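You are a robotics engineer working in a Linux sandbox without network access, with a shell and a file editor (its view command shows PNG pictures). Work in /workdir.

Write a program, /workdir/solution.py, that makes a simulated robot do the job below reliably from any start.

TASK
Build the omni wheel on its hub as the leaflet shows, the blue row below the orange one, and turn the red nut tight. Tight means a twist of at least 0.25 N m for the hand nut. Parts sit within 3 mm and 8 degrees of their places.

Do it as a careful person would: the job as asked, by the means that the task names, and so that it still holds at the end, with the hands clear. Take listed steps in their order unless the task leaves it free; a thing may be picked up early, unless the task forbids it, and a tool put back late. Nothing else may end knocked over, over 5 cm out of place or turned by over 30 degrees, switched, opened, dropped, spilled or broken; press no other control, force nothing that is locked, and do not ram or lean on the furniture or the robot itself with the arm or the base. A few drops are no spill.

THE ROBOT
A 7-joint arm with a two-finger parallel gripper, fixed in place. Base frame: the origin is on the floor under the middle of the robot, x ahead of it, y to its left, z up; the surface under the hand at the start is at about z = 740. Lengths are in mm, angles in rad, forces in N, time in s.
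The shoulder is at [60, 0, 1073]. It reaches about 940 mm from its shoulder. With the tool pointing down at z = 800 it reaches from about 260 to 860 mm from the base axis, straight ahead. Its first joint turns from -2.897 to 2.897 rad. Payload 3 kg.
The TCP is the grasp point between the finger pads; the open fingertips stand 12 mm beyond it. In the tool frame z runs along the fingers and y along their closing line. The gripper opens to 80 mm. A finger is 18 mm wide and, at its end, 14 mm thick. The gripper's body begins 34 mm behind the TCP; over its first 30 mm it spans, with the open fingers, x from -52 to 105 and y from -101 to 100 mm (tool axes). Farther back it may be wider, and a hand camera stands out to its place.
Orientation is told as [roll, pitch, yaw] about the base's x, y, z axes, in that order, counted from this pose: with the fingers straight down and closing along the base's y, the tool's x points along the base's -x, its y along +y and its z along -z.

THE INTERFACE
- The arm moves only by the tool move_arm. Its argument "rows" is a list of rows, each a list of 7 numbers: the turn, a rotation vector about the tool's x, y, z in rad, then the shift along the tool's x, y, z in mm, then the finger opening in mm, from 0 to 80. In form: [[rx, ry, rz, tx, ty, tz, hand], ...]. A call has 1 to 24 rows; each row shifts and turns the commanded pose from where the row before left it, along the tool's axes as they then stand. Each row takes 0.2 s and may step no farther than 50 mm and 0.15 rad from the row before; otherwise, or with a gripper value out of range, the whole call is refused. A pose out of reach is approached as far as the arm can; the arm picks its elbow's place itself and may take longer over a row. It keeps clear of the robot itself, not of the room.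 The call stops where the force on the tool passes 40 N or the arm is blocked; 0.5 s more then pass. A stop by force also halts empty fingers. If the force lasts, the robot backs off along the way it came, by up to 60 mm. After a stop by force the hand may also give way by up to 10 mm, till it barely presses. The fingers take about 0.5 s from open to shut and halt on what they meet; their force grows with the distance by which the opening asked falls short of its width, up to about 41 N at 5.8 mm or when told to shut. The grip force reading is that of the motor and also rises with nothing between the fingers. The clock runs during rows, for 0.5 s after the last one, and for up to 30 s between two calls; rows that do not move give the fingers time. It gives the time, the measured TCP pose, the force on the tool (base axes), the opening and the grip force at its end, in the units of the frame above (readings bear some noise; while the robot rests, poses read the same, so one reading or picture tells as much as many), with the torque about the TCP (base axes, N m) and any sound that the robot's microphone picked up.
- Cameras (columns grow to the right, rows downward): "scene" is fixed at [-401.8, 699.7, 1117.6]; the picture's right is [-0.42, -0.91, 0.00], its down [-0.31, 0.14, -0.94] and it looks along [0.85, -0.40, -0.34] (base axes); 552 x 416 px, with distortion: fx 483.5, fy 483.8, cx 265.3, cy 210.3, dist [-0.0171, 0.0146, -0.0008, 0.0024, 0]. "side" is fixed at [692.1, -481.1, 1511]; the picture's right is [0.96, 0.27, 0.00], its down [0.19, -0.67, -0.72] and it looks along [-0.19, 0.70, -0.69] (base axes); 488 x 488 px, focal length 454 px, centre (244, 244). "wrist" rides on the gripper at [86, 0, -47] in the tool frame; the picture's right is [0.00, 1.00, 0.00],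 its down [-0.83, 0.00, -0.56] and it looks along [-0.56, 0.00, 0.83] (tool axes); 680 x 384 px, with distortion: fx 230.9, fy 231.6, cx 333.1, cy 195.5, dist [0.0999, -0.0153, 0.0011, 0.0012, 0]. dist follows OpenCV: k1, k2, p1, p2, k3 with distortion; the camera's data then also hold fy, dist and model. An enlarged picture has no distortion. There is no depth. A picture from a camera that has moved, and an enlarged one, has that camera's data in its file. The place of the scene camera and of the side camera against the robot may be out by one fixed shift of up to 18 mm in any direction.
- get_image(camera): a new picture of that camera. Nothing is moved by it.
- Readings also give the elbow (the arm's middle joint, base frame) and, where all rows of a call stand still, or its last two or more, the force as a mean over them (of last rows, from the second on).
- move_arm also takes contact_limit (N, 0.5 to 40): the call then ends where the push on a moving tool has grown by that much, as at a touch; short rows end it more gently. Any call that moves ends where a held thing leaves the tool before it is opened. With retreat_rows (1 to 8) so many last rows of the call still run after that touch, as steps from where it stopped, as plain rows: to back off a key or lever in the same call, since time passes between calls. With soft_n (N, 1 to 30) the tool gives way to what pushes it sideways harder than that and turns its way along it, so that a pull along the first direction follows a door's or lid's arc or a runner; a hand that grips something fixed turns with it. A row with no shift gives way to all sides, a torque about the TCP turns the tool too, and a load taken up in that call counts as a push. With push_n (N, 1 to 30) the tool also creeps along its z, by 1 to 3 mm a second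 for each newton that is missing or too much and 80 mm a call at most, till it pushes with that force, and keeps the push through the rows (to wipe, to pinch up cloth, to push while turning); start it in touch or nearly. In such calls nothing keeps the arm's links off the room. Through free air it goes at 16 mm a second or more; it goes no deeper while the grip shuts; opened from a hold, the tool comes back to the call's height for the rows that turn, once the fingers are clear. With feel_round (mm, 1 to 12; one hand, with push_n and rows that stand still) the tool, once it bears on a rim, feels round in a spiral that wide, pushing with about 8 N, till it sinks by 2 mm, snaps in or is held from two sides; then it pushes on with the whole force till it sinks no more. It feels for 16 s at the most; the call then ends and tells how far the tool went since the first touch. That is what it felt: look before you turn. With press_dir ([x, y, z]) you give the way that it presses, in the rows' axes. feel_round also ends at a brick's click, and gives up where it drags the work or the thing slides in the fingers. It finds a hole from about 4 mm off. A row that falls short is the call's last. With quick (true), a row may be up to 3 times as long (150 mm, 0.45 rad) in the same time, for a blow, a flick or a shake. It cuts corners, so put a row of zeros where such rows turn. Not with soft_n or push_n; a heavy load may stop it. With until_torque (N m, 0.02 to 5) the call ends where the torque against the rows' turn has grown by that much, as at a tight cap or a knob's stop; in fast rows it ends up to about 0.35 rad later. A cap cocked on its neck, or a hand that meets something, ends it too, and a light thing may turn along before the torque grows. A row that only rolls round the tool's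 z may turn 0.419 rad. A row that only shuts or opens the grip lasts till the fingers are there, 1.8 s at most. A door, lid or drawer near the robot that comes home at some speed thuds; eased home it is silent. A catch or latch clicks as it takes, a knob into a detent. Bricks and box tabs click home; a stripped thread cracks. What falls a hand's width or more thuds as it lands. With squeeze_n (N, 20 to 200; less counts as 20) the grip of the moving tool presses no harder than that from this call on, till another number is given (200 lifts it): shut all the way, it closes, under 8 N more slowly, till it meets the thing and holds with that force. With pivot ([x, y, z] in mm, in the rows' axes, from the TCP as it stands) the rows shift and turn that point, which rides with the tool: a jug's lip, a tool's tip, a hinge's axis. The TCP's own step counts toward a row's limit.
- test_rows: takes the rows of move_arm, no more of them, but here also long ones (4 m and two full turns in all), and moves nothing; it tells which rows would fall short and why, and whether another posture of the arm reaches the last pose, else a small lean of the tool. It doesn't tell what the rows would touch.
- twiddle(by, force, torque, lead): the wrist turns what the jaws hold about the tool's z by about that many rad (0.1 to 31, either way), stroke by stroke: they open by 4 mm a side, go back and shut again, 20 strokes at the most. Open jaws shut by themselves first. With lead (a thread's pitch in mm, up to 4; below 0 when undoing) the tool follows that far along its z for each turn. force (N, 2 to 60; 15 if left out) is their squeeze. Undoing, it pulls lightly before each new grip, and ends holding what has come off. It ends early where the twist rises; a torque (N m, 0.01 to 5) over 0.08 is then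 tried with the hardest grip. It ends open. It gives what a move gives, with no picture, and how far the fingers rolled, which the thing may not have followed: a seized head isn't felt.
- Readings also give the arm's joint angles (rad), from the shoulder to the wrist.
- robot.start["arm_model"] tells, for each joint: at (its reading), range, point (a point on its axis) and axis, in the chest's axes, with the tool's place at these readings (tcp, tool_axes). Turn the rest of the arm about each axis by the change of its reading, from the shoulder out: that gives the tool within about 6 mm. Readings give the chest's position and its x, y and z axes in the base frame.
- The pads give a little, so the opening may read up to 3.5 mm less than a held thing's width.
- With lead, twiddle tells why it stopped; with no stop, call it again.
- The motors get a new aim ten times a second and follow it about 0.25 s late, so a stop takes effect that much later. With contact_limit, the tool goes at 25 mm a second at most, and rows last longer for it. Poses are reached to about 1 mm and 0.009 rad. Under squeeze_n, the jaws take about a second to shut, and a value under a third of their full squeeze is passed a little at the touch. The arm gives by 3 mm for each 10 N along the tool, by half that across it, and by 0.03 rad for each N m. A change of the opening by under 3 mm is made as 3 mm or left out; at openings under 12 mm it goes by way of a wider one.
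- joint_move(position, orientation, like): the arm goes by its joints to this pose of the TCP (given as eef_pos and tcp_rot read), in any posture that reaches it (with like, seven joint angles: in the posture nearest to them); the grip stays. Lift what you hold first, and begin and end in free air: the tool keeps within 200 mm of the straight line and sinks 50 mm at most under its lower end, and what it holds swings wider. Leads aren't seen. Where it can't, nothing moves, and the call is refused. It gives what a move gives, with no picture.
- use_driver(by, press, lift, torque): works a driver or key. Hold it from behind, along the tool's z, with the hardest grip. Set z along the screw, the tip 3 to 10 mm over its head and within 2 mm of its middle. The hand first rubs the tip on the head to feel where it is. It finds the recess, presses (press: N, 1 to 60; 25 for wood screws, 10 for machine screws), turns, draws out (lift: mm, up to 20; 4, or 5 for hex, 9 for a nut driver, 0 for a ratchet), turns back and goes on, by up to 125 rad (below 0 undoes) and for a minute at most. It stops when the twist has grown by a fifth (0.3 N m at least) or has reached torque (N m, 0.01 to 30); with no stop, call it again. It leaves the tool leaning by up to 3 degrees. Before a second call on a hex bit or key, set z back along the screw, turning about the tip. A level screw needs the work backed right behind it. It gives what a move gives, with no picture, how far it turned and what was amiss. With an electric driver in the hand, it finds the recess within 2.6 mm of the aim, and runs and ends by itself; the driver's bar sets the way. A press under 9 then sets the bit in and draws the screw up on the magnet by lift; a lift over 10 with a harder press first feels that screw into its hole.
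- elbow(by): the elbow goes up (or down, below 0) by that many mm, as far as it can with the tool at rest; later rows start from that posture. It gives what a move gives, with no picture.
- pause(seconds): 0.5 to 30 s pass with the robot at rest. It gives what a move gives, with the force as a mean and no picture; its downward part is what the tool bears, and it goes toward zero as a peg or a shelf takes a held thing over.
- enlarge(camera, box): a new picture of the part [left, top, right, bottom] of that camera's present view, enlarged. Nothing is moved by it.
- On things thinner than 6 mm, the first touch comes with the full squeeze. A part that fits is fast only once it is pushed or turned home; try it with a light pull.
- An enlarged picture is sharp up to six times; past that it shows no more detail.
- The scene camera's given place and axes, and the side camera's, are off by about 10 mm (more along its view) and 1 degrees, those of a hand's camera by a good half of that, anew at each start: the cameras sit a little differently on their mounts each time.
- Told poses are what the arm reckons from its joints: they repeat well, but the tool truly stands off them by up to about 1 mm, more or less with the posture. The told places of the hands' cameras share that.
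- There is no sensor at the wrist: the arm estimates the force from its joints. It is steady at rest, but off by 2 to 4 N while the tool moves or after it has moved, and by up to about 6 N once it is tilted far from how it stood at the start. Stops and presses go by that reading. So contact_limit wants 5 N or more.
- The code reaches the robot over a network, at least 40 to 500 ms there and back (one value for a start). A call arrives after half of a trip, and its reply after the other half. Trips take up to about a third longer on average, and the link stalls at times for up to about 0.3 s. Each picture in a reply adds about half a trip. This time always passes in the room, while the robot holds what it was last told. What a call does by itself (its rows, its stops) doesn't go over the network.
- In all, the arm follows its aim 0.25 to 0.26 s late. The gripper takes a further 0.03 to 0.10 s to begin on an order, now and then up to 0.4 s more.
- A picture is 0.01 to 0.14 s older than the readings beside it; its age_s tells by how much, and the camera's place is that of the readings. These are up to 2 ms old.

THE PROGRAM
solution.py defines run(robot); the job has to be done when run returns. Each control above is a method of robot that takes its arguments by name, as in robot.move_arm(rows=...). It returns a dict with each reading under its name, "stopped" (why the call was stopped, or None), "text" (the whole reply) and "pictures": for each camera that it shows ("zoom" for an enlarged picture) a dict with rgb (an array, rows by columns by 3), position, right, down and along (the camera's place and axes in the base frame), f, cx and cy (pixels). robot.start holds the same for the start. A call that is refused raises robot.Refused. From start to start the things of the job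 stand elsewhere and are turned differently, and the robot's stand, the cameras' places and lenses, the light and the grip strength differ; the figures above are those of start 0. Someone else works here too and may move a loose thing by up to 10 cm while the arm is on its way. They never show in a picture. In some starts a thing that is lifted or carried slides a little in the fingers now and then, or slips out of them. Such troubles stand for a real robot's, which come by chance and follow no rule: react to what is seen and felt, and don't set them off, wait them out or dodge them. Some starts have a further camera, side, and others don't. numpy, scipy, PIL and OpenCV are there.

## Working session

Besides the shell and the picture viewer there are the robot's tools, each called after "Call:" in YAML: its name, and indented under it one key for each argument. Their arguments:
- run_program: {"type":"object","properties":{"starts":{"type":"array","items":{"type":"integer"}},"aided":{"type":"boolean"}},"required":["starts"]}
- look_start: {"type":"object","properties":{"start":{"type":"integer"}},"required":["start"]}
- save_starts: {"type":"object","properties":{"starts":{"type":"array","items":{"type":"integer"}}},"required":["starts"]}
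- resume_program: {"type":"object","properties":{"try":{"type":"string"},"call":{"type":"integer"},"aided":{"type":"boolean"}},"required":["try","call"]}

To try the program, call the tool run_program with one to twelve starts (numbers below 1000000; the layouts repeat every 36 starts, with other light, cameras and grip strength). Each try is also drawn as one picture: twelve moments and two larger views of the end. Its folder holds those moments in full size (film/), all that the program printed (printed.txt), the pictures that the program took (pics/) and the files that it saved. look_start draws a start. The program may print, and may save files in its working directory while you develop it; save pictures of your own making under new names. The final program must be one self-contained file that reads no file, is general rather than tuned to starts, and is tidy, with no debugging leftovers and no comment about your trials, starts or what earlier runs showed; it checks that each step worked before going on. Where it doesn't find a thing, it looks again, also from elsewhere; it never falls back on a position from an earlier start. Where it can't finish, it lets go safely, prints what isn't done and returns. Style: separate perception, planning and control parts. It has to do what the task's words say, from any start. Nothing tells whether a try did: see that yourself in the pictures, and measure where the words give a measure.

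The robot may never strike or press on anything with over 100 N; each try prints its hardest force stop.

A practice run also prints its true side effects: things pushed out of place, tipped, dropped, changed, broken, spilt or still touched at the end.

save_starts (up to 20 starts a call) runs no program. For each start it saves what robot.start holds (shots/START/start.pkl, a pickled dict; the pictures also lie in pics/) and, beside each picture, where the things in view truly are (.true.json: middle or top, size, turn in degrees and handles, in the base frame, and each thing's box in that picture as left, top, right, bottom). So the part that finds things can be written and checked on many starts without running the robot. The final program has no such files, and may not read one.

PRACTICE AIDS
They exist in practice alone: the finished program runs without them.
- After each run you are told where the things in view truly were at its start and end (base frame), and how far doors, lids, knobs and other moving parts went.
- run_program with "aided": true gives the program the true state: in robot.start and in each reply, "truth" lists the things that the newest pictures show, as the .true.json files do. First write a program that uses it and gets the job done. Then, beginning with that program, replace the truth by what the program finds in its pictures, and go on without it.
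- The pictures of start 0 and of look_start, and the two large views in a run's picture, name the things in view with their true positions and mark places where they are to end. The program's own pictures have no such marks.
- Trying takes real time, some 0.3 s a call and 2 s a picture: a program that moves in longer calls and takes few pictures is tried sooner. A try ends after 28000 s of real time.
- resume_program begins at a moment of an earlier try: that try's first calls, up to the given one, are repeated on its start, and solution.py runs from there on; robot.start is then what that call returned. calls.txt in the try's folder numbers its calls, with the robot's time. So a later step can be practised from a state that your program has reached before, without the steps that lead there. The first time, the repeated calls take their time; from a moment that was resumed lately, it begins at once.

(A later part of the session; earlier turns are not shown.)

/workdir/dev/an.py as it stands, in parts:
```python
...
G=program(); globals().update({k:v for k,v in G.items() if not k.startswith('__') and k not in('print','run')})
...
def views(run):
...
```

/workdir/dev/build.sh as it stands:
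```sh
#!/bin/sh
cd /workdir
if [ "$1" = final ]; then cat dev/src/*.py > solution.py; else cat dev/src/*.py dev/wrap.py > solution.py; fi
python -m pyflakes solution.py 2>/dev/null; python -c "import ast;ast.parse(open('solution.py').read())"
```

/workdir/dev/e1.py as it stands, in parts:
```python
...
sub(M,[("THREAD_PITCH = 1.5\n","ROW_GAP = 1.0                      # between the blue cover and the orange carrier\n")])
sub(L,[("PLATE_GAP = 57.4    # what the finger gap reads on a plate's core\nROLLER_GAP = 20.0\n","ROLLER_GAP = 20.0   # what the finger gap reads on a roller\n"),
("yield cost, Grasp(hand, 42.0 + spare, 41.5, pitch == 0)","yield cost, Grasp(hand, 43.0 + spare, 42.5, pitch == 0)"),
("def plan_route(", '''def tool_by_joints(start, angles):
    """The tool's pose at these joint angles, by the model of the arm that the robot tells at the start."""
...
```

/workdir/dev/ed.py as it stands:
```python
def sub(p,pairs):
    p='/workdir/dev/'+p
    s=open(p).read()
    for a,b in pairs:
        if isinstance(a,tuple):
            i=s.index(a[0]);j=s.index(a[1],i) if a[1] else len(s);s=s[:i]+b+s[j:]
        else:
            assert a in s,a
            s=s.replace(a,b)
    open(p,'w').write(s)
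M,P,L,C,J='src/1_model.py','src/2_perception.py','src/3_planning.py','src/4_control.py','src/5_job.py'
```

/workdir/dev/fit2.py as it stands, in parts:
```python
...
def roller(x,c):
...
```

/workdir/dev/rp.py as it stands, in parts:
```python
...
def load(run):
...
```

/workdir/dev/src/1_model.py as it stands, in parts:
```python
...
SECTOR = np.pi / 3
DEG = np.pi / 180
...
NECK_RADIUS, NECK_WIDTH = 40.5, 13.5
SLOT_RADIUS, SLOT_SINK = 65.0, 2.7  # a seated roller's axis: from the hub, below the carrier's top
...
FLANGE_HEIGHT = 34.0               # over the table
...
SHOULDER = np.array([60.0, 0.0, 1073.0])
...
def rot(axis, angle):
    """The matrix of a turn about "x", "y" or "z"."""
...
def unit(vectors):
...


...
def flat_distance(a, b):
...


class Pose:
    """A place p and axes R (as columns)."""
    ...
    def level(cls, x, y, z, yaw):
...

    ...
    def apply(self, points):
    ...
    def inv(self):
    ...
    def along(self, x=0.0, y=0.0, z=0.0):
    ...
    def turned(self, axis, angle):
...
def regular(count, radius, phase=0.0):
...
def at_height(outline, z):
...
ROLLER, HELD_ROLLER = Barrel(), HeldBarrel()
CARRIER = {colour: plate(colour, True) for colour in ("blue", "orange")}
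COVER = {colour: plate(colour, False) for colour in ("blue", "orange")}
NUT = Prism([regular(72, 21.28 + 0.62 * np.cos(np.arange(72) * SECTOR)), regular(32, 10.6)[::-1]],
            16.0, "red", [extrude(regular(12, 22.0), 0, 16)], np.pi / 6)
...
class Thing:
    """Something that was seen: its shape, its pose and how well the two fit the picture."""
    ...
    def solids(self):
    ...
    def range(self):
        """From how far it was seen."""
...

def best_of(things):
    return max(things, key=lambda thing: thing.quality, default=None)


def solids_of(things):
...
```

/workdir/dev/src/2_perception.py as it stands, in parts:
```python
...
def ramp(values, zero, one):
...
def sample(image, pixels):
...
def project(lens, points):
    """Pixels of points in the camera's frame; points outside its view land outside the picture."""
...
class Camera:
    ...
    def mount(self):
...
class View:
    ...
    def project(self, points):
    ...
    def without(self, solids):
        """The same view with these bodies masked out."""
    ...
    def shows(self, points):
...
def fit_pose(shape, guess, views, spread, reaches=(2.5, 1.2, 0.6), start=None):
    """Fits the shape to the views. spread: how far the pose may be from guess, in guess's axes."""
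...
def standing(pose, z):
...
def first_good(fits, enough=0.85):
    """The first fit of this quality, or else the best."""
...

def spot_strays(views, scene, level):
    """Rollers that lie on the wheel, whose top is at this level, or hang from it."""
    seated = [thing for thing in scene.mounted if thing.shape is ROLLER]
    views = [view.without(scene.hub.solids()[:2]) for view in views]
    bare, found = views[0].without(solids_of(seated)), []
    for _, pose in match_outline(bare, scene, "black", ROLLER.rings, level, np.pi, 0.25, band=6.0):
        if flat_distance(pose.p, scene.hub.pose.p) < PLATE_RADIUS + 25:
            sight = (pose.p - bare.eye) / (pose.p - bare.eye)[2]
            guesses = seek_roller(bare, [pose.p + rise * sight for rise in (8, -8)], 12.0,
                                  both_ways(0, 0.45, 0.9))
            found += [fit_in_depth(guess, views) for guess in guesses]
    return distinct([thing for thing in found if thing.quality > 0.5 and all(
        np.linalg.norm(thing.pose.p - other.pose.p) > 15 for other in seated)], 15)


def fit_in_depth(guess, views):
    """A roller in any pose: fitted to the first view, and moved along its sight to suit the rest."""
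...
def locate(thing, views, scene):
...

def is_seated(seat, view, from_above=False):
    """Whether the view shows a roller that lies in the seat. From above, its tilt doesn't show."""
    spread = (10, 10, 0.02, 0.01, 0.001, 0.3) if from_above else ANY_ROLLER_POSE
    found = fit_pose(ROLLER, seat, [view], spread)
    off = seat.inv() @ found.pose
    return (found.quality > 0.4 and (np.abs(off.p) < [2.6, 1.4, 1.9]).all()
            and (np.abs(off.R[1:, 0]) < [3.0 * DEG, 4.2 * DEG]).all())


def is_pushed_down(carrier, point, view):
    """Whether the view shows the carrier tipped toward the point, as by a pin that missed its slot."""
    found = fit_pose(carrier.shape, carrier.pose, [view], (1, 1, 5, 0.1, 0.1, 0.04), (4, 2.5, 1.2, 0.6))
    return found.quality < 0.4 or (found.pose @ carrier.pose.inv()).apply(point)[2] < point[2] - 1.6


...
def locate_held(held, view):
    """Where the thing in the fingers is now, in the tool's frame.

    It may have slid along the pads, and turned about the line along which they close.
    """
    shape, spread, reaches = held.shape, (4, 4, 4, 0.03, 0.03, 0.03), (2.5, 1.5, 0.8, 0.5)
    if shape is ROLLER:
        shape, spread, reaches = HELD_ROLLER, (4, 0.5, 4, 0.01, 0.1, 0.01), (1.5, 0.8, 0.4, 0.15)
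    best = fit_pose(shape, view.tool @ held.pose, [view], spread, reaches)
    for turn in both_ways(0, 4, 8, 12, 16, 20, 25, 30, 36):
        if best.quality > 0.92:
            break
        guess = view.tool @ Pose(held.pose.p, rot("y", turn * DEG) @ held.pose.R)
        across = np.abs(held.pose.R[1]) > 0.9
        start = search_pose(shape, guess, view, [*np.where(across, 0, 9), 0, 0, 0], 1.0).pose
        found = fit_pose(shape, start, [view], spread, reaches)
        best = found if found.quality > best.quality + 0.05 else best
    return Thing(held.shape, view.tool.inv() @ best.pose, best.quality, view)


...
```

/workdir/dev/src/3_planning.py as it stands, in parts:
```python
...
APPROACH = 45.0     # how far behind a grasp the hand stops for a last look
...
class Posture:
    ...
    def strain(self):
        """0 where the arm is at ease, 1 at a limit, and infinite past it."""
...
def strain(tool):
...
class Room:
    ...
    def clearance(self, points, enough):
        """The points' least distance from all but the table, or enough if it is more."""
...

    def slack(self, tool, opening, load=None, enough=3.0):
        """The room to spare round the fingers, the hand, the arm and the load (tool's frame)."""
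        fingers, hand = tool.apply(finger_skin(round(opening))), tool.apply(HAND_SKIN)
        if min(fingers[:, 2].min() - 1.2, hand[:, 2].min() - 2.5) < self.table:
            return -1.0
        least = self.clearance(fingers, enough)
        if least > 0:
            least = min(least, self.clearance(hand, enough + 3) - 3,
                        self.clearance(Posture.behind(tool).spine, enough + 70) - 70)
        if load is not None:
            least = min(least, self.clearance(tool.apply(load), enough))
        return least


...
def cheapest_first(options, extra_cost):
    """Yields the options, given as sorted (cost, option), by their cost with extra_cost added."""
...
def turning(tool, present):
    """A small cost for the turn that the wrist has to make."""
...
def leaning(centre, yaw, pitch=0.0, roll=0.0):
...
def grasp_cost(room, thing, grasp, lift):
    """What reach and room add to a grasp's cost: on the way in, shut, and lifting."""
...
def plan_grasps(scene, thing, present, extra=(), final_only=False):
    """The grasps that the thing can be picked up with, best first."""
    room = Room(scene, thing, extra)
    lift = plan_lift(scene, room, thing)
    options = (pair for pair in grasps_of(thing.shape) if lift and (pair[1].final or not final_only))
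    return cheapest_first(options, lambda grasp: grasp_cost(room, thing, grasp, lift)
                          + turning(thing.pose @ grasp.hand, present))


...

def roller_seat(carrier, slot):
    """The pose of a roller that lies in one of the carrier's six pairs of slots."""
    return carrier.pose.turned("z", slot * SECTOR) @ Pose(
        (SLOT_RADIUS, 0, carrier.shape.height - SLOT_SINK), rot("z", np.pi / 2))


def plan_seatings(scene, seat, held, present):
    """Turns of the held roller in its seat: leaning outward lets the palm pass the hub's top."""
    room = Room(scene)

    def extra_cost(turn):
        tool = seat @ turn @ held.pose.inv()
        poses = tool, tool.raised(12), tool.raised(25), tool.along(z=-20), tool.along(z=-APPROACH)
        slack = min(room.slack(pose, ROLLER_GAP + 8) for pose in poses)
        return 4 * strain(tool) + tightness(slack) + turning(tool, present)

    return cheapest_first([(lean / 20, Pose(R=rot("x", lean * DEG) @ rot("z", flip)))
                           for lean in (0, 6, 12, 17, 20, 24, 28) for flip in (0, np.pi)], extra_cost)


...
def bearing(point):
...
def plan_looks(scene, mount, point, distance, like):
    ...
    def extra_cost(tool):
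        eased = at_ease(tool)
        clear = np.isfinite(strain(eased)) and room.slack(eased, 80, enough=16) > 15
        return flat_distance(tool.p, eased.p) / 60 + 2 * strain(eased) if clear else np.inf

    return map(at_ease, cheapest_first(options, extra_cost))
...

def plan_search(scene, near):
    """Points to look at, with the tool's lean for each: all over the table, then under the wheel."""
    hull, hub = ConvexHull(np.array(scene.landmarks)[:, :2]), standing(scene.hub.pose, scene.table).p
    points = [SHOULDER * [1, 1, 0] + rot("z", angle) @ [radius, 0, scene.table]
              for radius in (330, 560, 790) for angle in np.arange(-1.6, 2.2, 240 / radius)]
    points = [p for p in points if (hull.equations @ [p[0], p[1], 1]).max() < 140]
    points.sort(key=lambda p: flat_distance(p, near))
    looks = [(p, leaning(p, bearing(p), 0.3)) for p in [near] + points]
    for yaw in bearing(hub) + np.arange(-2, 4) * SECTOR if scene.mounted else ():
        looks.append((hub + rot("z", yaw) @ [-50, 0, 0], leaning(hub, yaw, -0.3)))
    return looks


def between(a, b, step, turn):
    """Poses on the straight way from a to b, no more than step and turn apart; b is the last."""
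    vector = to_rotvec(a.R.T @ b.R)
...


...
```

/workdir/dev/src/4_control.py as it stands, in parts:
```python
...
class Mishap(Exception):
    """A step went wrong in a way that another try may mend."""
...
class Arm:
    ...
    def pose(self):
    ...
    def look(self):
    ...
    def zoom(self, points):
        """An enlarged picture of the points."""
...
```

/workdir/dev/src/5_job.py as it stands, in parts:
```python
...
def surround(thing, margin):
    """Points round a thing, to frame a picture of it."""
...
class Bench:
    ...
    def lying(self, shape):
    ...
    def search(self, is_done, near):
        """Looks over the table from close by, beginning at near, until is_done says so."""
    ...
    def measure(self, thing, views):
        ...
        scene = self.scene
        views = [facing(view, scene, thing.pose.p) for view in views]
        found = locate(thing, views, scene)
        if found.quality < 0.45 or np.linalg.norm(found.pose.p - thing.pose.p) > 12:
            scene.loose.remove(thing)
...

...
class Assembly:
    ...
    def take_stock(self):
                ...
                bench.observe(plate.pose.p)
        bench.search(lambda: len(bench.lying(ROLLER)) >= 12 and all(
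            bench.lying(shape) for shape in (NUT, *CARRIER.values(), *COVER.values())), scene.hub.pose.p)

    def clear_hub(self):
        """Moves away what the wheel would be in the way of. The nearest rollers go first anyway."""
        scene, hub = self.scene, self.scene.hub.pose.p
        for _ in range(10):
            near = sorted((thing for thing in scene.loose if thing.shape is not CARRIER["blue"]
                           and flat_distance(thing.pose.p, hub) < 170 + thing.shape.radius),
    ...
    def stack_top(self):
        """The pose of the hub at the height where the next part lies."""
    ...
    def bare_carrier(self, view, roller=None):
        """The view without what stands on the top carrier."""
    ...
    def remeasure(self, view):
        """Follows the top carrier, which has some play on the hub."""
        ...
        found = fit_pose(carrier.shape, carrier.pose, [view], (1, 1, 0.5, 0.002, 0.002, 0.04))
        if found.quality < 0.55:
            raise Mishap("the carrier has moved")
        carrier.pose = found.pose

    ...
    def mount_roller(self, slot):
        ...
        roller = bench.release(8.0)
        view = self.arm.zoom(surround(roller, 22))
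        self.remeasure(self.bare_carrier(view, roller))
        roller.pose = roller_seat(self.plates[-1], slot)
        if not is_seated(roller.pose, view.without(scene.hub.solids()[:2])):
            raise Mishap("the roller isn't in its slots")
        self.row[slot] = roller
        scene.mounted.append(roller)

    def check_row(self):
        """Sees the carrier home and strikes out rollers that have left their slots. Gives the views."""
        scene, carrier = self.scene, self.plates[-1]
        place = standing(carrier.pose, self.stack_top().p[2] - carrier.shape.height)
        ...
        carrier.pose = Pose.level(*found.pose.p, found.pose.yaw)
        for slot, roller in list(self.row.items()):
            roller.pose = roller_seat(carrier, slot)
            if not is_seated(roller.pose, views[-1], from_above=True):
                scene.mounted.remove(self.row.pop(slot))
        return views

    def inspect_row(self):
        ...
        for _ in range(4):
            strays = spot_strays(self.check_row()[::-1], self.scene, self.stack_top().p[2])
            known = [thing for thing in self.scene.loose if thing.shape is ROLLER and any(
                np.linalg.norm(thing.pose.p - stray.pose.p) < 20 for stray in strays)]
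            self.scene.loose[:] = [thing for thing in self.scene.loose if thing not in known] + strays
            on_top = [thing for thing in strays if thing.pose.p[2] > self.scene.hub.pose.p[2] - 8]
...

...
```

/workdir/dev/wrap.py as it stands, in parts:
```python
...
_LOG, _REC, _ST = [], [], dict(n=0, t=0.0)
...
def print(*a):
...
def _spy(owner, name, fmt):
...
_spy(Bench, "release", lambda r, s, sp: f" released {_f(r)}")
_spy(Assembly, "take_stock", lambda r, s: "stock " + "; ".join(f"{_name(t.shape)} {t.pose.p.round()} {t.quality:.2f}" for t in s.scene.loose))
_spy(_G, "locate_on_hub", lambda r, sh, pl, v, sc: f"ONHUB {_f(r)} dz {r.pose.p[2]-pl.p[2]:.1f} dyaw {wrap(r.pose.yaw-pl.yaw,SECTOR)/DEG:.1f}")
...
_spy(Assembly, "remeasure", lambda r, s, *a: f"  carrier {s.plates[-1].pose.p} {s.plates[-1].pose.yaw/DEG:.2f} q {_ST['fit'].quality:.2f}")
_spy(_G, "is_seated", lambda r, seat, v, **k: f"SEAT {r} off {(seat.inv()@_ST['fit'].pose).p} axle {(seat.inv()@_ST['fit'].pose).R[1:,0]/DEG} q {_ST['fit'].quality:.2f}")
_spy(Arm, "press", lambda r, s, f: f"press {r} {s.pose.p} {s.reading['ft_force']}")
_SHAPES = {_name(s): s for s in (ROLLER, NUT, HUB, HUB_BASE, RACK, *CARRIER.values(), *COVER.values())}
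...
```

View /workdir/dev/m.png

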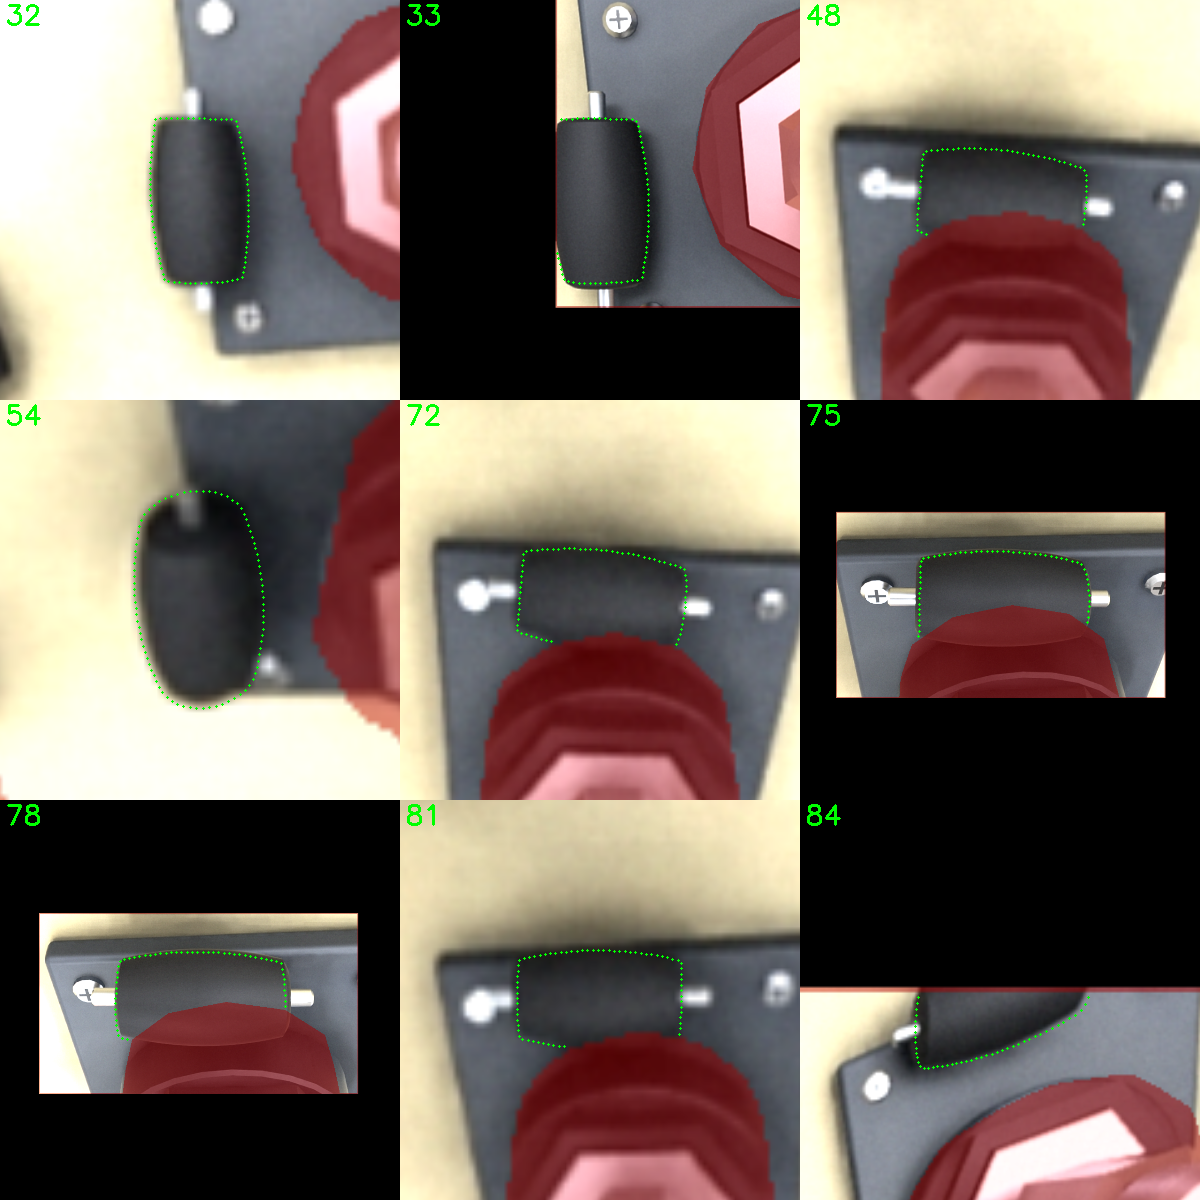

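```bash
cd /workdir && cat > dev/e31.py <<'EOF'
from ed import *
sub(P,[(('def is_seated(','def is_pushed_down('),'''def holds_pins(carrier, slot, view):
    """Whether both ends of a seat show grey; an empty slot shows the carrier's own colour."""
    def tint(points):
        r, _, b = sample(view.colour, view.project(points)).T + 0.02
        return np.log(r / b)

    top = carrier.pose.apply(at_height(regular(6, NECK_RADIUS + 10, SECTOR / 2), carrier.shape.height))
    top = np.vstack([top, carrier.pose.apply(at_height(regular(18, 24.0), carrier.shape.height))])
    pin = np.array(list(itertools.product((21.0, 21.7, 22.4), (-0.8, 0.0, 0.8), [1.8])))
    own = np.median(tint(top[view.shows(top)]))
    return all(tint(roller_seat(carrier, slot).apply(pin * [end, 1, 1])).mean() / own < 0.53
               for end in (1, -1))


def is_seated(carrier, slot, view):
    """Whether the view from above shows a roller in the seat, with its pins in the slots."""
    seat = roller_seat(carrier, slot)
    found = fit_pose(ROLLER, seat, [view], (10, 10, 0.02, 0.01, 0.001, 0.3))
    off = seat.inv() @ found.pose
    return (found.quality > 0.3 and (np.abs(off.p[:2]) < [2.6, 1.4]).all()
            and abs(off.R[1, 0]) < 3.0 * DEG and holds_pins(carrier, slot, view))


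'''),
('''def spot_strays(views, scene, level):
    """Rollers that lie on the wheel, whose top is at this level, or hang from it."""
''','''def spot_strays(views, scene, level, free_seats):
    """Rollers that lie on the wheel, whose top is at this level, or hang from it."""
'''),
('''    bare, found = views[0].without(solids_of(seated)), []
''','''    bare = views[0].without(solids_of(seated))
    found = [fit_in_depth(seat, views) for seat in free_seats]
'''),
('''    best = fit_pose(shape, view.tool @ held.pose, [view], spread, reaches)
    for turn in''','''    best = fit_pose(shape, view.tool @ held.pose, [view], spread, reaches)
    if held.shape is ROLLER:    # one view tells little of depth, and its axle is the less likely way
        steady = fit_pose(shape, view.tool @ held.pose, [view], (0.04, *spread[1:]), reaches)
        best = steady if steady.quality > best.quality - 0.12 else best
    for turn in''')])
sub(L,[(('def roller_seat(','def plan_seatings('),''),
('''    def slack(self, tool''','''    def hides(self, eye, point):
        """From 0 to 1, how much is in the way of a look from eye at a small thing round the point."""
        line = point + unit(eye - point) * np.arange(25, 160, 8)[:, None]
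        return float(ramp(self.clearance(line, 12.0), 12.0, 0.0))

    def slack(self, tool'''),
('''    return cheapest_first(options, lambda grasp: grasp_cost(room, thing, grasp, lift)
                          + turning(thing.pose @ grasp.hand, present))
''','''
    def extra_cost(grasp):
        tool = thing.pose @ grasp.hand
        hidden = room.hides(tool.along(z=-APPROACH).apply(EYE), thing.pose.p)
        return grasp_cost(room, thing, grasp, lift) + turning(tool, present) + 4 * hidden

    return cheapest_first(options, extra_cost)
'''),
('''        clear = np.isfinite(strain(eased)) and room.slack(eased, 80, enough=16) > 15
        return flat_distance(tool.p, eased.p) / 60 + 2 * strain(eased) if clear else np.inf
''','''        if np.isinf(strain(eased)) or room.slack(eased, 80, enough=16) <= 15:
            return np.inf
        hidden = room.hides(eased.apply(mount.p), point) * (point[2] < scene.table + FLANGE_HEIGHT - 5)
        return flat_distance(tool.p, eased.p) / 60 + 2 * strain(eased) + 3 * hidden
'''),
('''ROLLER_GAP = 20.0   # what the finger gap reads on a roller
''','''ROLLER_GAP = 20.0   # what the finger gap reads on a roller
EYE = 86.0, 0.0, -47.0  # about where the camera is, in the tool's frame
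'''),
(('def plan_search(','def between('),'''def plan_search(scene, near):
    """Points to look at, with the tool's lean for each: all over the table and round the hub."""
    hull, hub = ConvexHull(np.array(scene.landmarks)[:, :2]), standing(scene.hub.pose, scene.table).p
    points = [SHOULDER * [1, 1, 0] + rot("z", angle) @ [radius, 0, scene.table]
              for radius in (330, 560, 790) for angle in np.arange(-1.6, 2.2, 240 / radius)]
    looks = [(p, leaning(p, bearing(p), 0.3)) for p in points
             if (hull.equations @ [p[0], p[1], 1]).max() < 140]
    for yaw in bearing(hub) + np.arange(-2, 4) * SECTOR:
        looks.append((hub + rot("z", yaw) @ [-50, 0, 0], leaning(hub, yaw, -0.3 if scene.mounted else 0)))
    looks.sort(key=lambda look: flat_distance(look[0], near))
    return [(near, leaning(near, bearing(near), 0.3))] + looks


''')])
sub(M,[('''def best_of(things):''','''def roller_seat(carrier, slot):
    """The pose of a roller that lies in one of the carrier's six pairs of slots."""
    return carrier.pose.turned("z", slot * SECTOR) @ Pose(
        (SLOT_RADIUS, 0, carrier.shape.height - SLOT_SINK), rot("z", np.pi / 2))


def best_of(things):''')])
sub(J,[('''        found = locate(thing, views, scene)
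        if found.quality < 0.45 or''','''        found = first_good((locate(thing, some, scene) for some in (views, views[-1:])), 0.45)
        if found.quality < 0.45 or'''),
('''        if found.quality < 0.55:
            raise Mishap("the carrier has moved")''','''        if found.quality < 0.45:
            raise Mishap("the carrier has moved")'''),
('''        view = self.arm.zoom(surround(roller, 22))
        self.remeasure(self.bare_carrier(view, roller))
        roller.pose = roller_seat(self.plates[-1], slot)
        if not is_seated(roller.pose, view.without(scene.hub.solids()[:2])):
            raise Mishap("the roller isn't in its slots")
''','''        view = self.bare_carrier(self.arm.zoom(surround(roller, 22)), roller)
        self.remeasure(view)
        if not holds_pins(self.plates[-1], slot, view):
            raise Mishap("the roller isn't in its slots")
        roller.pose = roller_seat(self.plates[-1], slot)
'''),
('''        """Sees the carrier home and strikes out rollers that have left their slots. Gives the views."""
''','''        """Sees the carrier home, and which of its seats hold a roller. Gives the views."""
'''),
('''        for slot, roller in list(self.row.items()):
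            roller.pose = roller_seat(carrier, slot)
            if not is_seated(roller.pose, views[-1], from_above=True):
                scene.mounted.remove(self.row.pop(slot))
        return views
''','''        del scene.mounted[scene.mounted.index(carrier) + 1:]
        self.row = {slot: Thing(ROLLER, roller_seat(carrier, slot)) for slot in range(6)
                    if is_seated(carrier, slot, views[-1])}
        scene.mounted += self.row.values()
        return views
'''),
('''            strays = spot_strays(self.check_row()[::-1], self.scene, self.stack_top().p[2])
            known = [thing for thing in self.scene.loose if thing.shape is ROLLER and any(
                np.linalg.norm(thing.pose.p - stray.pose.p) < 20 for stray in strays)]
''','''            views = self.check_row()[::-1]
            free = [roller_seat(self.plates[-1], slot) for slot in range(6) if slot not in self.row]
            strays = spot_strays(views, self.scene, self.stack_top().p[2], free)
            known = [thing for thing in self.bench.lying(ROLLER) if any(
                np.linalg.norm(thing.pose.p - other.pose.p) < 20 for other in [*strays, *self.row.values()])]
'''),
('''        bench.search(lambda: len(bench.lying(ROLLER)) >= 12 and all(
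            bench.lying(shape) for shape in (NUT, *CARRIER.values(), *COVER.values())), scene.hub.pose.p)

    def clear_hub(self):
        """Moves away what the wheel would be in the way of. The nearest rollers go first anyway."""
        scene, hub = self.scene, self.scene.hub.pose.p
        for _ in range(10):
''','''
    def has_all_parts(self):
        return len(self.bench.lying(ROLLER)) >= 12 and all(
            self.bench.lying(shape) for shape in (NUT, *CARRIER.values(), *COVER.values()))

    def clear_hub(self):
        """Moves away what the wheel would be in the way of. The nearest rollers go first anyway."""
        scene, hub = self.scene, self.scene.hub.pose.p
        for _ in range(10):
            self.bench.search(self.has_all_parts, standing(scene.hub.pose, scene.table).p)
''')])
sub('wrap.py',[(('_spy(_G, "is_seated"','_spy(Arm, "press"'),'''_spy(_G, "is_seated", lambda r, c, k, v: f"SEAT {k} {r} off {(roller_seat(c,k).inv()@_ST['fit'].pose).p} axle {(roller_seat(c,k).inv()@_ST['fit'].pose).R[1,0]/DEG:.1f} q {_ST['fit'].quality:.2f}")
_spy(_G, "holds_pins", lambda r, c, k, v: None if r else f"NOPINS {k}")
'''),
('_spy(Assembly, "take_stock"','_spy(Assembly, "clear_hub"')])
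EOF
python dev/e31.py && grep -n "carrier \[\|SEAT" runs/019_start5/log.txt | head -20
```

```text
33:[108 148s]   carrier [436.6 306.5 776. ] 16.13 q 0.88
37:[117 156s]   carrier [436.3 306.6 775.8] 15.97 q 0.92
38:[117 156s] SEAT True off [ 1.2 -0.1 -0.6] axle [ 0.5 -0.3] q 0.59
44:[131 170s]   carrier [436.4 307.  775. ] 15.90 q 0.91
48:[142 180s]   carrier [436.3 306.9 775. ] 16.05 q 0.93
49:[142 180s] SEAT True off [-0.2  0.5 -0.1] axle [-0.2  0.7] q 0.71
55:[157 199s]   carrier [435.9 309.1 775.1] 16.07 q 0.84
59:[166 207s]   carrier [435.5 309.5 775. ] 15.68 q 0.96
60:[166 207s] SEAT True off [ 0.  -0.5  0.4] axle [ 1.1 -2.4] q 0.61
66:[180 223s]   carrier [435.4 309.  775.7] 15.57 q 0.95
70:[188 230s]   carrier [435.1 309.4 775.5] 15.68 q 0.96
71:[188 230s] SEAT True off [-1.9 -0.5 -0.3] axle [-0.4  1.8] q 0.68
78:[207 249s]   carrier [434.1 308.7 775.7] 15.70 q 0.77
82:[216 257s]   carrier [433.9 309.4 775.9] 15.15 q 0.88
83:[216 257s] SEAT True off [ 0.2 -0.3 -0. ] axle [-0.2  0.3] q 0.71
89:[231 272s]   carrier [434.7 307.  775.3] 15.08 q 0.82
93:[238 278s]   carrier [434.4 307.1 775.5] 15.16 q 0.86
94:[238 278s] SEAT True off [ 2.2  1.  -1.4] axle [-1.3  2.1] q 0.70
96:[244 284s] SEAT True off [ 0.1 -0.1 -0. ] axle [-0.5  0. ] q 0.77
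97:[244 284s] SEAT True off [ 0.5  0.5 -0. ] axle [-0.5 -0. ] q 0.69
```

```bash
cd /workdir && cat > dev/t26.py <<'EOF'
from an import *
import inspect
def ratio(carrier,slot,view):
    def tint(points):
        r, _, b = sample(view.colour, view.project(points)).T + 0.02
        return np.log(r / b)
    top = carrier.pose.apply(at_height(regular(6, NECK_RADIUS + 10, SECTOR / 2), carrier.shape.height))
    top = np.vstack([top, carrier.pose.apply(at_height(regular(18, 24.0), carrier.shape.height))])
    pin = np.array(list(itertools.product((21.0, 21.7, 22.4), (-0.8, 0.0, 0.8), [1.8])))
    own = np.median(tint(top[view.shows(top)]))
    return view.shows(top).sum(),own,[tint(roller_seat(carrier, slot).apply(pin * [end, 1, 1])).mean() / own for end in (1,-1)]
for s in (5,11,0,27,25,6):
    V,log,pics,tb=views(f'runs/019_start{s}')
    hubz=tb+34
    c=pickle.load(open(f'runs/019_start{s}/check.pkl','rb'));d=list(c.values())[-1]
    hub=G['_unpack'](d['fix'][2])
    o=[]
    for m in re.finditer(r'released roller \[([-\d. ]+)\].*\n\[(\d+) \d+s\]   carrier \[([-\d. ]+)\] ([-\d.]+) q ([\d.]+)\n.*SEAT (\w+)',log):
        n=int(m[2]);p=np.array(m[3].split(),float);r=np.array(m[1].split(),float)
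        c=Thing(CARRIER['blue' if p[2]<hubz+10 else 'orange'],Pose.level(*p,float(m[4])*DEG))
        k=min(range(6),key=lambda k:np.linalg.norm(roller_seat(c,k).p-r))
        v=V(n).without(hub.solids()[:2]+Thing(ROLLER,roller_seat(c,k)).solids())
        a,own,x=ratio(c,k,v);o.append(f'{n}{m[6][0]} n{a} {own:.1f}: {x[0]:.2f} {x[1]:.2f}')
    print(s,' | '.join(o))
    for m in re.finditer(r'\[(\d+) \d+s\] ONHUB (\w+Carrier) \[([-\d. ]+)\] yaw ([-\d.]+)',log):
        n=int(m[1]);
        if s==25 and n>700: break
        c=Thing(G['_SHAPES'][m[2]],Pose.level(*np.array(m[3].split(),float),float(m[4])*DEG));v=V(n)
        print('   top',n,m[2][:4],' | '.join('%5.2f %5.2f %d'%(*ratio(c,k,v)[2],is_seated(c,k,v)) for k in range(6)))
EOF
python dev/t26.py
```

```text
5 117T n13 -1.7: 0.15 0.32 | 142T n14 -1.5: 0.35 0.19 | 166T n10 -1.2: 0.21 0.31 | 188T n9 -1.6: 0.23 0.17 | 216T n10 -1.5: 0.36 0.17 | 238T n14 -1.5: 0.17 0.20 | 324T n9 1.2: 0.04 -0.26 | 351T n10 1.2: -0.26 0.08 | 374T n9 1.3: -0.03 -0.22 | 397T n10 1.2: -0.24 -0.08 | 433F n9 1.5: 0.17 -0.19 | 561T n10 1.4: -0.20 -0.12 | 584T n11 1.1: -0.27 -0.12
   top 94 blue  1.15  1.08 0 |  1.14  1.15 0 |  0.92  1.12 0 |  0.73  0.83 0 |  0.78  0.75 0 |  0.97  0.81 0
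   top 244 blue  0.24  0.24 1 |  0.28  0.34 1 |  0.25  0.26 1 |  0.23  0.29 1 |  0.25  0.25 1 |  0.25  0.23 1
   top 303 oran  1.10  1.15 0 |  0.93  1.26 0 |  0.74  0.92 0 |  0.71  0.73 0 |  0.77  0.68 0 |  1.08  0.89 0
   top 443 oran  0.05  0.09 1 | -0.21  0.04 1 | -0.21 -0.18 1 | -0.21 -0.19 1 | -0.20 -0.24 1 |  1.12  0.88 0
   top 514 oran -0.05  0.13 1 | -0.21 -0.04 1 | -0.22 -0.17 1 | -0.19 -0.21 1 | -0.23 -0.27 1 |  1.06  0.87 0
   top 538 oran -0.12  0.04 1 | -0.19 -0.15 1 | -0.20 -0.11 1 | -0.22 -0.22 1 |  0.72  0.64 0 |  1.07  0.85 0
   top 590 oran -0.04  0.08 1 | -0.20 -0.09 1 | -0.23 -0.17 1 | -0.21 -0.22 1 | -0.25 -0.27 1 | -0.19 -0.23 1
11 146T n15 -1.2: 0.32 0.17 | 169T n11 -1.6: 0.20 0.09 | 191T n10 -1.6: 0.21 0.13 | 213T n10 -1.6: 0.15 0.27 | 239T n11 -1.5: 0.13 0.23 | 265T n10 -1.6: 0.11 0.22 | 380T n9 0.9: 0.01 -0.28 | 402F n9 1.2: -0.12 -0.16 | 461T n9 1.2: -0.17 -0.15 | 485T n10 1.4: 0.02 -0.14 | 509T n10 1.2: -0.00 -0.16 | 557T n10 1.5: -0.00 -0.12 | 603T n10 1.2: -0.17 0.08
   top 122 blue  1.05  1.04 0 |  0.84  0.88 0 |  0.81  0.87 0 |  0.72  0.81 0 |  0.96  0.79 0 |  1.11  1.01 0
   top 271 blue  0.28  0.24 1 |  0.27  0.29 1 |  0.31  0.28 1 |  0.30  0.28 1 |  0.28  0.29 1 |  0.24  0.26 1
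   top 326 oran  1.03  1.21 0 |  1.05  1.26 0 |  0.84  1.00 0 |  0.69  0.84 0 |  0.86  0.68 0 |  1.10  0.92 0
   top 359 oran  1.00  1.10 0 |  0.98  1.15 0 |  0.76  0.94 0 |  0.76  0.80 0 |  0.83  0.68 0 |  1.08  0.83 0
   top 412 oran -0.24 -0.25 1 | -0.29 -0.26 1 |  0.78  0.95 0 |  0.75  0.83 0 |  0.82  0.64 0 |  1.09  0.84 0
   top 437 oran -0.22 -0.24 1 |  0.97  1.15 0 |  0.76  0.90 0 |  0.80  0.78 0 |  0.79  0.67 0 |  1.03  0.85 0
   top 609 oran -0.21 -0.20 1 | -0.28 -0.24 1 | -0.13 -0.07 1 | -0.24 -0.26 1 | -0.28 -0.33 1 |  0.01 -0.23 1
0 171T n9 -1.5: 0.16 0.31 | 194T n12 -1.3: 0.19 0.27 | 215T n10 -1.3: 0.21 0.33 | 239T n11 -1.7: 0.28 0.15 | 263T n12 -1.6: 0.16 0.18 | 287T n10 -1.6: 0.15 0.24 | 390T n10 1.4: -0.18 -0.03 | 415T n10 1.0: -0.25 0.18 | 439T n10 1.4: -0.10 -0.19 | 461T n9 1.1: -0.26 -0.07 | 485T n10 1.4: -0.17 0.03 | 529F n11 1.2: -0.23 -0.01 | 586T n10 1.2: -0.21 -0.05
   top 127 blue  1.07  0.94 0 |  0.97  1.07 0 |  0.87  0.95 0 |  0.78  0.85 0 |  0.77  0.83 0 |  0.93  0.74 0
   top 293 blue  0.24  0.25 1 |  0.26  0.26 1 |  0.27  0.27 1 |  0.29  0.29 1 |  0.26  0.27 1 |  0.27  0.27 1
   top 364 oran  1.07  1.12 0 |  0.88  1.12 0 |  0.77  0.92 0 |  0.72  0.76 0 |  0.76  0.68 0 |  1.09  0.90 0
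   top 539 oran -0.15 -0.10 1 | -0.24 -0.18 1 | -0.22 -0.13 1 | -0.24 -0.20 1 | -0.19 -0.26 1 | -0.19 -0.24 1
   top 563 oran -0.14  0.06 1 | -0.18 -0.13 1 | -0.20 -0.16 1 | -0.22 -0.22 1 | -0.21 -0.27 1 |  1.09  0.88 0
   top 592 oran -0.16  0.00 1 | -0.25 -0.18 1 | -0.22 -0.14 1 | -0.24 -0.21 1 | -0.24 -0.30 1 | -0.20 -0.26 1
27 180T n14 -1.6: 0.14 0.30 | 203T n11 -1.1: 0.22 0.34 | 225T n12 -1.7: 0.24 0.12 | 250T n12 -1.6: 0.22 0.15 | 274T n12 -1.5: 0.23 0.15 | 298T n10 -1.6: 0.16 0.29 | 386T n9 1.3: -0.22 -0.10 | 408T n10 0.8: -0.30 -0.07 | 431T n10 1.4: 0.06 -0.17 | 453T n11 1.1: -0.07 -0.25 | 526T n10 1.4: -0.18 -0.12 | 579T n10 1.2: -0.18 -0.08
   top 136 blue  1.23  1.09 0 |  1.11  1.21 0 |  0.85  0.99 0 |  0.77  0.75 0 |  0.78  0.71 0 |  1.03  0.80 0
   top 304 blue  0.26  0.24 1 |  0.27  0.28 1 |  0.28  0.25 1 |  0.24  0.28 1 |  0.24  0.24 1 |  0.27  0.29 1
   top 362 oran  1.15  1.26 0 |  1.01  1.10 0 |  0.73  0.88 0 |  0.70  0.74 0 |  0.78  0.59 0 |  1.13  0.97 0
   top 505 oran -0.16 -0.19 1 | -0.23 -0.22 1 | -0.20 -0.06 1 | -0.15 -0.07 1 |  0.86  0.65 0 |  1.15  0.85 0
   top 585 oran -0.13 -0.10 1 | -0.23 -0.19 1 | -0.18 -0.09 1 | -0.01 -0.01 1 | -0.23 -0.19 1 | -0.15 -0.26 1
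25 150T n10 -1.3: 0.23 0.27 | 173T n11 -1.8: 0.22 0.16 | 197T n11 -1.7: 0.25 0.18 | 221T n10 -1.6: 0.25 0.20 | 242T n11 -1.6: 0.19 0.29 | 266T n11 -1.7: 0.17 0.26 | 352T n9 1.0: -0.10 -0.33 | 376T n10 1.4: -0.18 -0.20 | 398T n10 1.4: -0.10 -0.22 | 464T n10 1.1: -0.10 -0.27 | 596T n10 1.4: -0.05 -0.23 | 728T n10 1.1: -0.03 -0.29
   top 127 blue  1.07  1.09 0 |  0.86  1.02 0 |  0.76  0.80 0 |  0.80  0.79 0 |  0.97  0.80 0 |  1.18  1.08 0
   top 272 blue  0.29  0.27 1 |  0.27  0.27 1 |  0.27  0.29 1 |  0.25  0.25 1 |  0.27  0.25 1 |  0.28  0.23 1
   top 329 oran  0.97  1.09 0 |  0.95  1.06 0 |  0.81  0.83 0 |  0.65  0.68 0 |  0.73  0.62 0 |  1.12  0.83 0
   top 536 oran -0.14 -0.17 1 | -0.21 -0.22 1 | -0.18 -0.15 1 | -0.11 -0.16 1 |  0.75  0.76 0 |  0.96  0.74 0
   top 553 oran -0.16 -0.16 1 | -0.24 -0.24 1 | -0.21 -0.15 1 | -0.15 -0.21 1 |  0.76  0.64 0 |  1.07  0.82 0
   top 669 oran -0.05 -0.16 1 | -0.22 -0.20 1 | -0.21 -0.12 1 | -0.17 -0.18 1 | -0.25 -0.26 1 |  1.09  0.86 0
   top 681 oran -0.06 -0.17 1 | -0.25 -0.23 1 | -0.21 -0.16 1 | -0.16 -0.18 1 | -0.24 -0.27 1 |  1.08  0.86 0
6 159T n10 -1.6: 0.17 0.28 | 185T n11 -1.1: 0.42 0.27 | 211T n11 -1.7: 0.22 0.15 | 235T n10 -1.6: 0.27 0.17 | 258T n11 -1.5: 0.24 0.18 | 281T n10 -1.6: 0.18 0.27 | 380T n9 0.8: 0.08 -0.40 | 406T n10 1.1: -0.10 -0.24 | 429T n10 1.4: -0.05 -0.21 | 452T n9 1.1: -0.04 -0.26 | 478T n11 1.3: -0.21 -0.12 | 503T n10 1.2: -0.22 -0.12
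   top 136 blue  1.11  1.07 0 |  1.04  1.01 0 |  0.88  0.99 0 |  0.73  0.92 0 |  0.72  0.76 0 |  0.93  0.75 0
   top 287 blue  0.26  0.26 1 |  0.26  0.26 1 |  0.25  0.27 1 |  0.30  0.38 1 |  0.27  0.27 1 |  0.26  0.26 1
   top 356 oran  1.05  1.20 0 |  1.00  1.15 0 |  0.81  0.93 0 |  0.62  0.85 0 |  0.75  0.63 0 |  1.10  0.89 0
   top 509 oran -0.23 -0.09 1 | -0.28 -0.24 1 | -0.17 -0.19 1 | -0.18 -0.24 1 | -0.28 -0.30 1 | -0.21 -0.30 1
```

```bash
cd /workdir && cat > dev/e32.py <<'EOF'
from ed import *
sub(P,[(('def holds_pins(','def is_seated('),'''def holds_pins(carrier, slot, view):
    """Whether both ends of a seat show grey; an empty slot shows the carrier's own colour."""
    def tint(points):
        r, _, b = sample(view.colour, view.project(points)).T + 0.02
        return np.log(r / b) + 0.25     # about 0 for grey, which is bluer than the table

    top = carrier.pose.apply(carrier.shape.points - 2.0 * carrier.shape.outward)
    own = np.median(tint(top[view.shows(top)]))
    pin = np.array(list(itertools.product((21.0, 21.7, 22.4), (-0.8, 0.0, 0.8), [1.8])))
    return all(tint(roller_seat(carrier, slot).apply(pin * [end, 1, 1])).mean() / own < 0.5
               for end in (1, -1))


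''')])
EOF
python dev/e32.py && python - <<'EOF'
s=open('/workdir/dev/t26.py').read()
s=s.replace("return np.log(r / b)","return np.log(r / b)+.25")
i=s.index("    top = carrier");j=s.index("    pin =")
s=s[:i]+"    top = carrier.pose.apply(carrier.shape.points - 2.0 * carrier.shape.outward)\n"+s[j:]
open('/workdir/dev/t26.py','w').write(s)
EOF
python dev/t26.py | cut -c1-330 | grep -v "top [0-9]* blue  0.[01]" | head -24; sh dev/build.sh && python -c "
import ast;ast.parse(open('/workdir/solution.py').read())"; python -m pyflakes solution.py 2>/dev/null | head
```

```text
5 117T n113 -1.4: 0.01 0.20 | 142T n118 -1.2: 0.21 0.02 | 166T n107 -1.1: 0.01 0.12 | 188T n101 -1.3: 0.09 0.01 | 216T n103 -1.3: 0.23 0.01 | 238T n110 -1.3: 0.01 0.05 | 324T n80 1.4: 0.21 -0.04 | 351T n82 1.4: -0.03 0.24 | 374T n87 1.6: 0.13 -0.03 | 397T n80 1.4: -0.02 0.11 | 433F n89 1.7: 0.30 -0.02 | 561T n81 1.6: -0.01 0.06 
   top 94 blue  1.13  1.05 0 |  1.12  1.12 0 |  0.86  1.10 0 |  0.63  0.75 0 |  0.69  0.66 0 |  0.92  0.73 0
   top 303 oran  1.07  1.11 0 |  0.93  1.19 0 |  0.78  0.92 0 |  0.76  0.78 0 |  0.81  0.73 0 |  1.05  0.90 0
   top 443 oran  0.24  0.27 1 |  0.03  0.23 1 |  0.03  0.05 1 |  0.03  0.05 1 |  0.04  0.01 1 |  1.10  0.91 0
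   top 514 oran  0.16  0.30 1 |  0.03  0.17 1 |  0.03  0.06 1 |  0.05  0.03 1 |  0.02 -0.01 1 |  1.03  0.88 0
   top 538 oran  0.10  0.23 1 |  0.05  0.08 1 |  0.04  0.11 1 |  0.02  0.02 1 |  0.77  0.71 0 |  1.05  0.87 0
   top 590 oran  0.17  0.26 1 |  0.04  0.13 1 |  0.02  0.07 1 |  0.04  0.03 1 |  0.00 -0.01 1 |  0.05  0.02 1
11 146T n107 -1.0: 0.14 -0.04 | 169T n111 -1.4: 0.05 -0.08 | 191T n104 -1.4: 0.07 -0.03 | 213T n103 -1.4: -0.01 0.14 | 239T n108 -1.3: -0.04 0.08 | 265T n98 -1.3: -0.06 0.07 | 380T n86 1.2: 0.22 -0.01 | 402F n82 1.6: 0.07 0.04 | 461T n83 1.6: 0.03 0.05 | 485T n85 1.6: 0.17 0.04 | 509T n89 1.5: 0.17 0.04 | 557T n84 1.7: 0.14 0.04
   top 122 blue  1.02  1.01 0 |  0.78  0.82 0 |  0.74  0.81 0 |  0.64  0.74 0 |  0.91  0.71 0 |  1.09  0.97 0
   top 326 oran  1.02  1.16 0 |  1.03  1.20 0 |  0.86  0.99 0 |  0.74  0.86 0 |  0.88  0.73 0 |  1.07  0.93 0
   top 359 oran  1.00  1.08 0 |  0.99  1.13 0 |  0.80  0.96 0 |  0.81  0.84 0 |  0.86  0.74 0 |  1.07  0.87 0
   top 412 oran -0.01 -0.02 1 | -0.05 -0.03 1 |  0.83  0.97 0 |  0.81  0.87 0 |  0.86  0.71 0 |  1.08  0.88 0
   top 437 oran  0.00 -0.01 1 |  0.98  1.13 0 |  0.81  0.93 0 |  0.84  0.83 0 |  0.84  0.74 0 |  1.04  0.89 0
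   top 609 oran  0.01  0.02 1 | -0.05 -0.01 1 |  0.07  0.13 1 | -0.02 -0.03 1 | -0.05 -0.09 1 |  0.19 -0.01 1
0 171T n104 -1.3: 0.00 0.17 | 194T n118 -1.1: -0.00 0.09 | 215T n104 -1.1: 0.02 0.16 | 239T n110 -1.3: 0.16 -0.00 | 263T n116 -1.4: 0.01 0.03 | 287T n108 -1.3: -0.01 0.09 | 390T n87 1.6: 0.00 0.13 | 415T n88 1.3: -0.00 0.33 | 439T n93 1.6: 0.07 -0.01 | 461T n83 1.3: -0.03 0.13 | 485T n88 1.6: 0.00 0.18 | 529F n98 1.5: -0.01 0.16
   top 127 blue  1.05  0.90 0 |  0.93  1.05 0 |  0.82  0.90 0 |  0.71  0.79 0 |  0.70  0.77 0 |  0.89  0.66 0
   top 364 oran  1.05  1.09 0 |  0.89  1.09 0 |  0.81  0.93 0 |  0.77  0.80 0 |  0.80  0.74 0 |  1.06  0.91 0
   top 539 oran  0.07  0.11 1 |  0.00  0.05 1 |  0.02  0.09 1 |  0.00  0.03 1 |  0.04 -0.02 1 |  0.04  0.00 1
   top 563 oran  0.08  0.24 1 |  0.05  0.09 1 |  0.03  0.07 1 |  0.01  0.02 1 |  0.02 -0.03 1 |  1.07  0.90 0
   top 592 oran  0.06  0.20 1 | -0.00  0.05 1 |  0.01  0.08 1 |  0.00  0.03 1 |  0.00 -0.05 1 |  0.04 -0.01 1
27 180T n112 -1.3: -0.03 0.17 | 203T n112 -1.0: 0.00 0.13 | 225T n102 -1.5: 0.11 -0.03 | 250T n109 -1.4: 0.08 -0.01 | 274T n110 -1.3: 0.06 -0.02 | 298T n105 -1.3: 0.00 0.15 | 386T n83 1.6: -0.02 0.07 | 408T n86 1.2: 0.00 0.16 | 431T n85 1.7: 0.19 0.00 | 453T n83 1.4: 0.12 -0.02 | 526T n86 1.7: -0.01 0.04 | 579T n87 1.5: 0.02 0.1
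   top 136 blue  1.26  1.09 0 |  1.12  1.23 0 |  0.81  0.98 0 |  0.71  0.68 0 |  0.72  0.64 0 |  1.02  0.75 0
   top 362 oran  1.10  1.19 0 |  0.99  1.06 0 |  0.77  0.89 0 |  0.74  0.77 0 |  0.80  0.66 0 |  1.09  0.96 0
   top 505 oran  0.06  0.04 1 |  0.00  0.01 1 |  0.03  0.15 1 |  0.07  0.13 1 |  0.89  0.72 0 |  1.13  0.88 0
```

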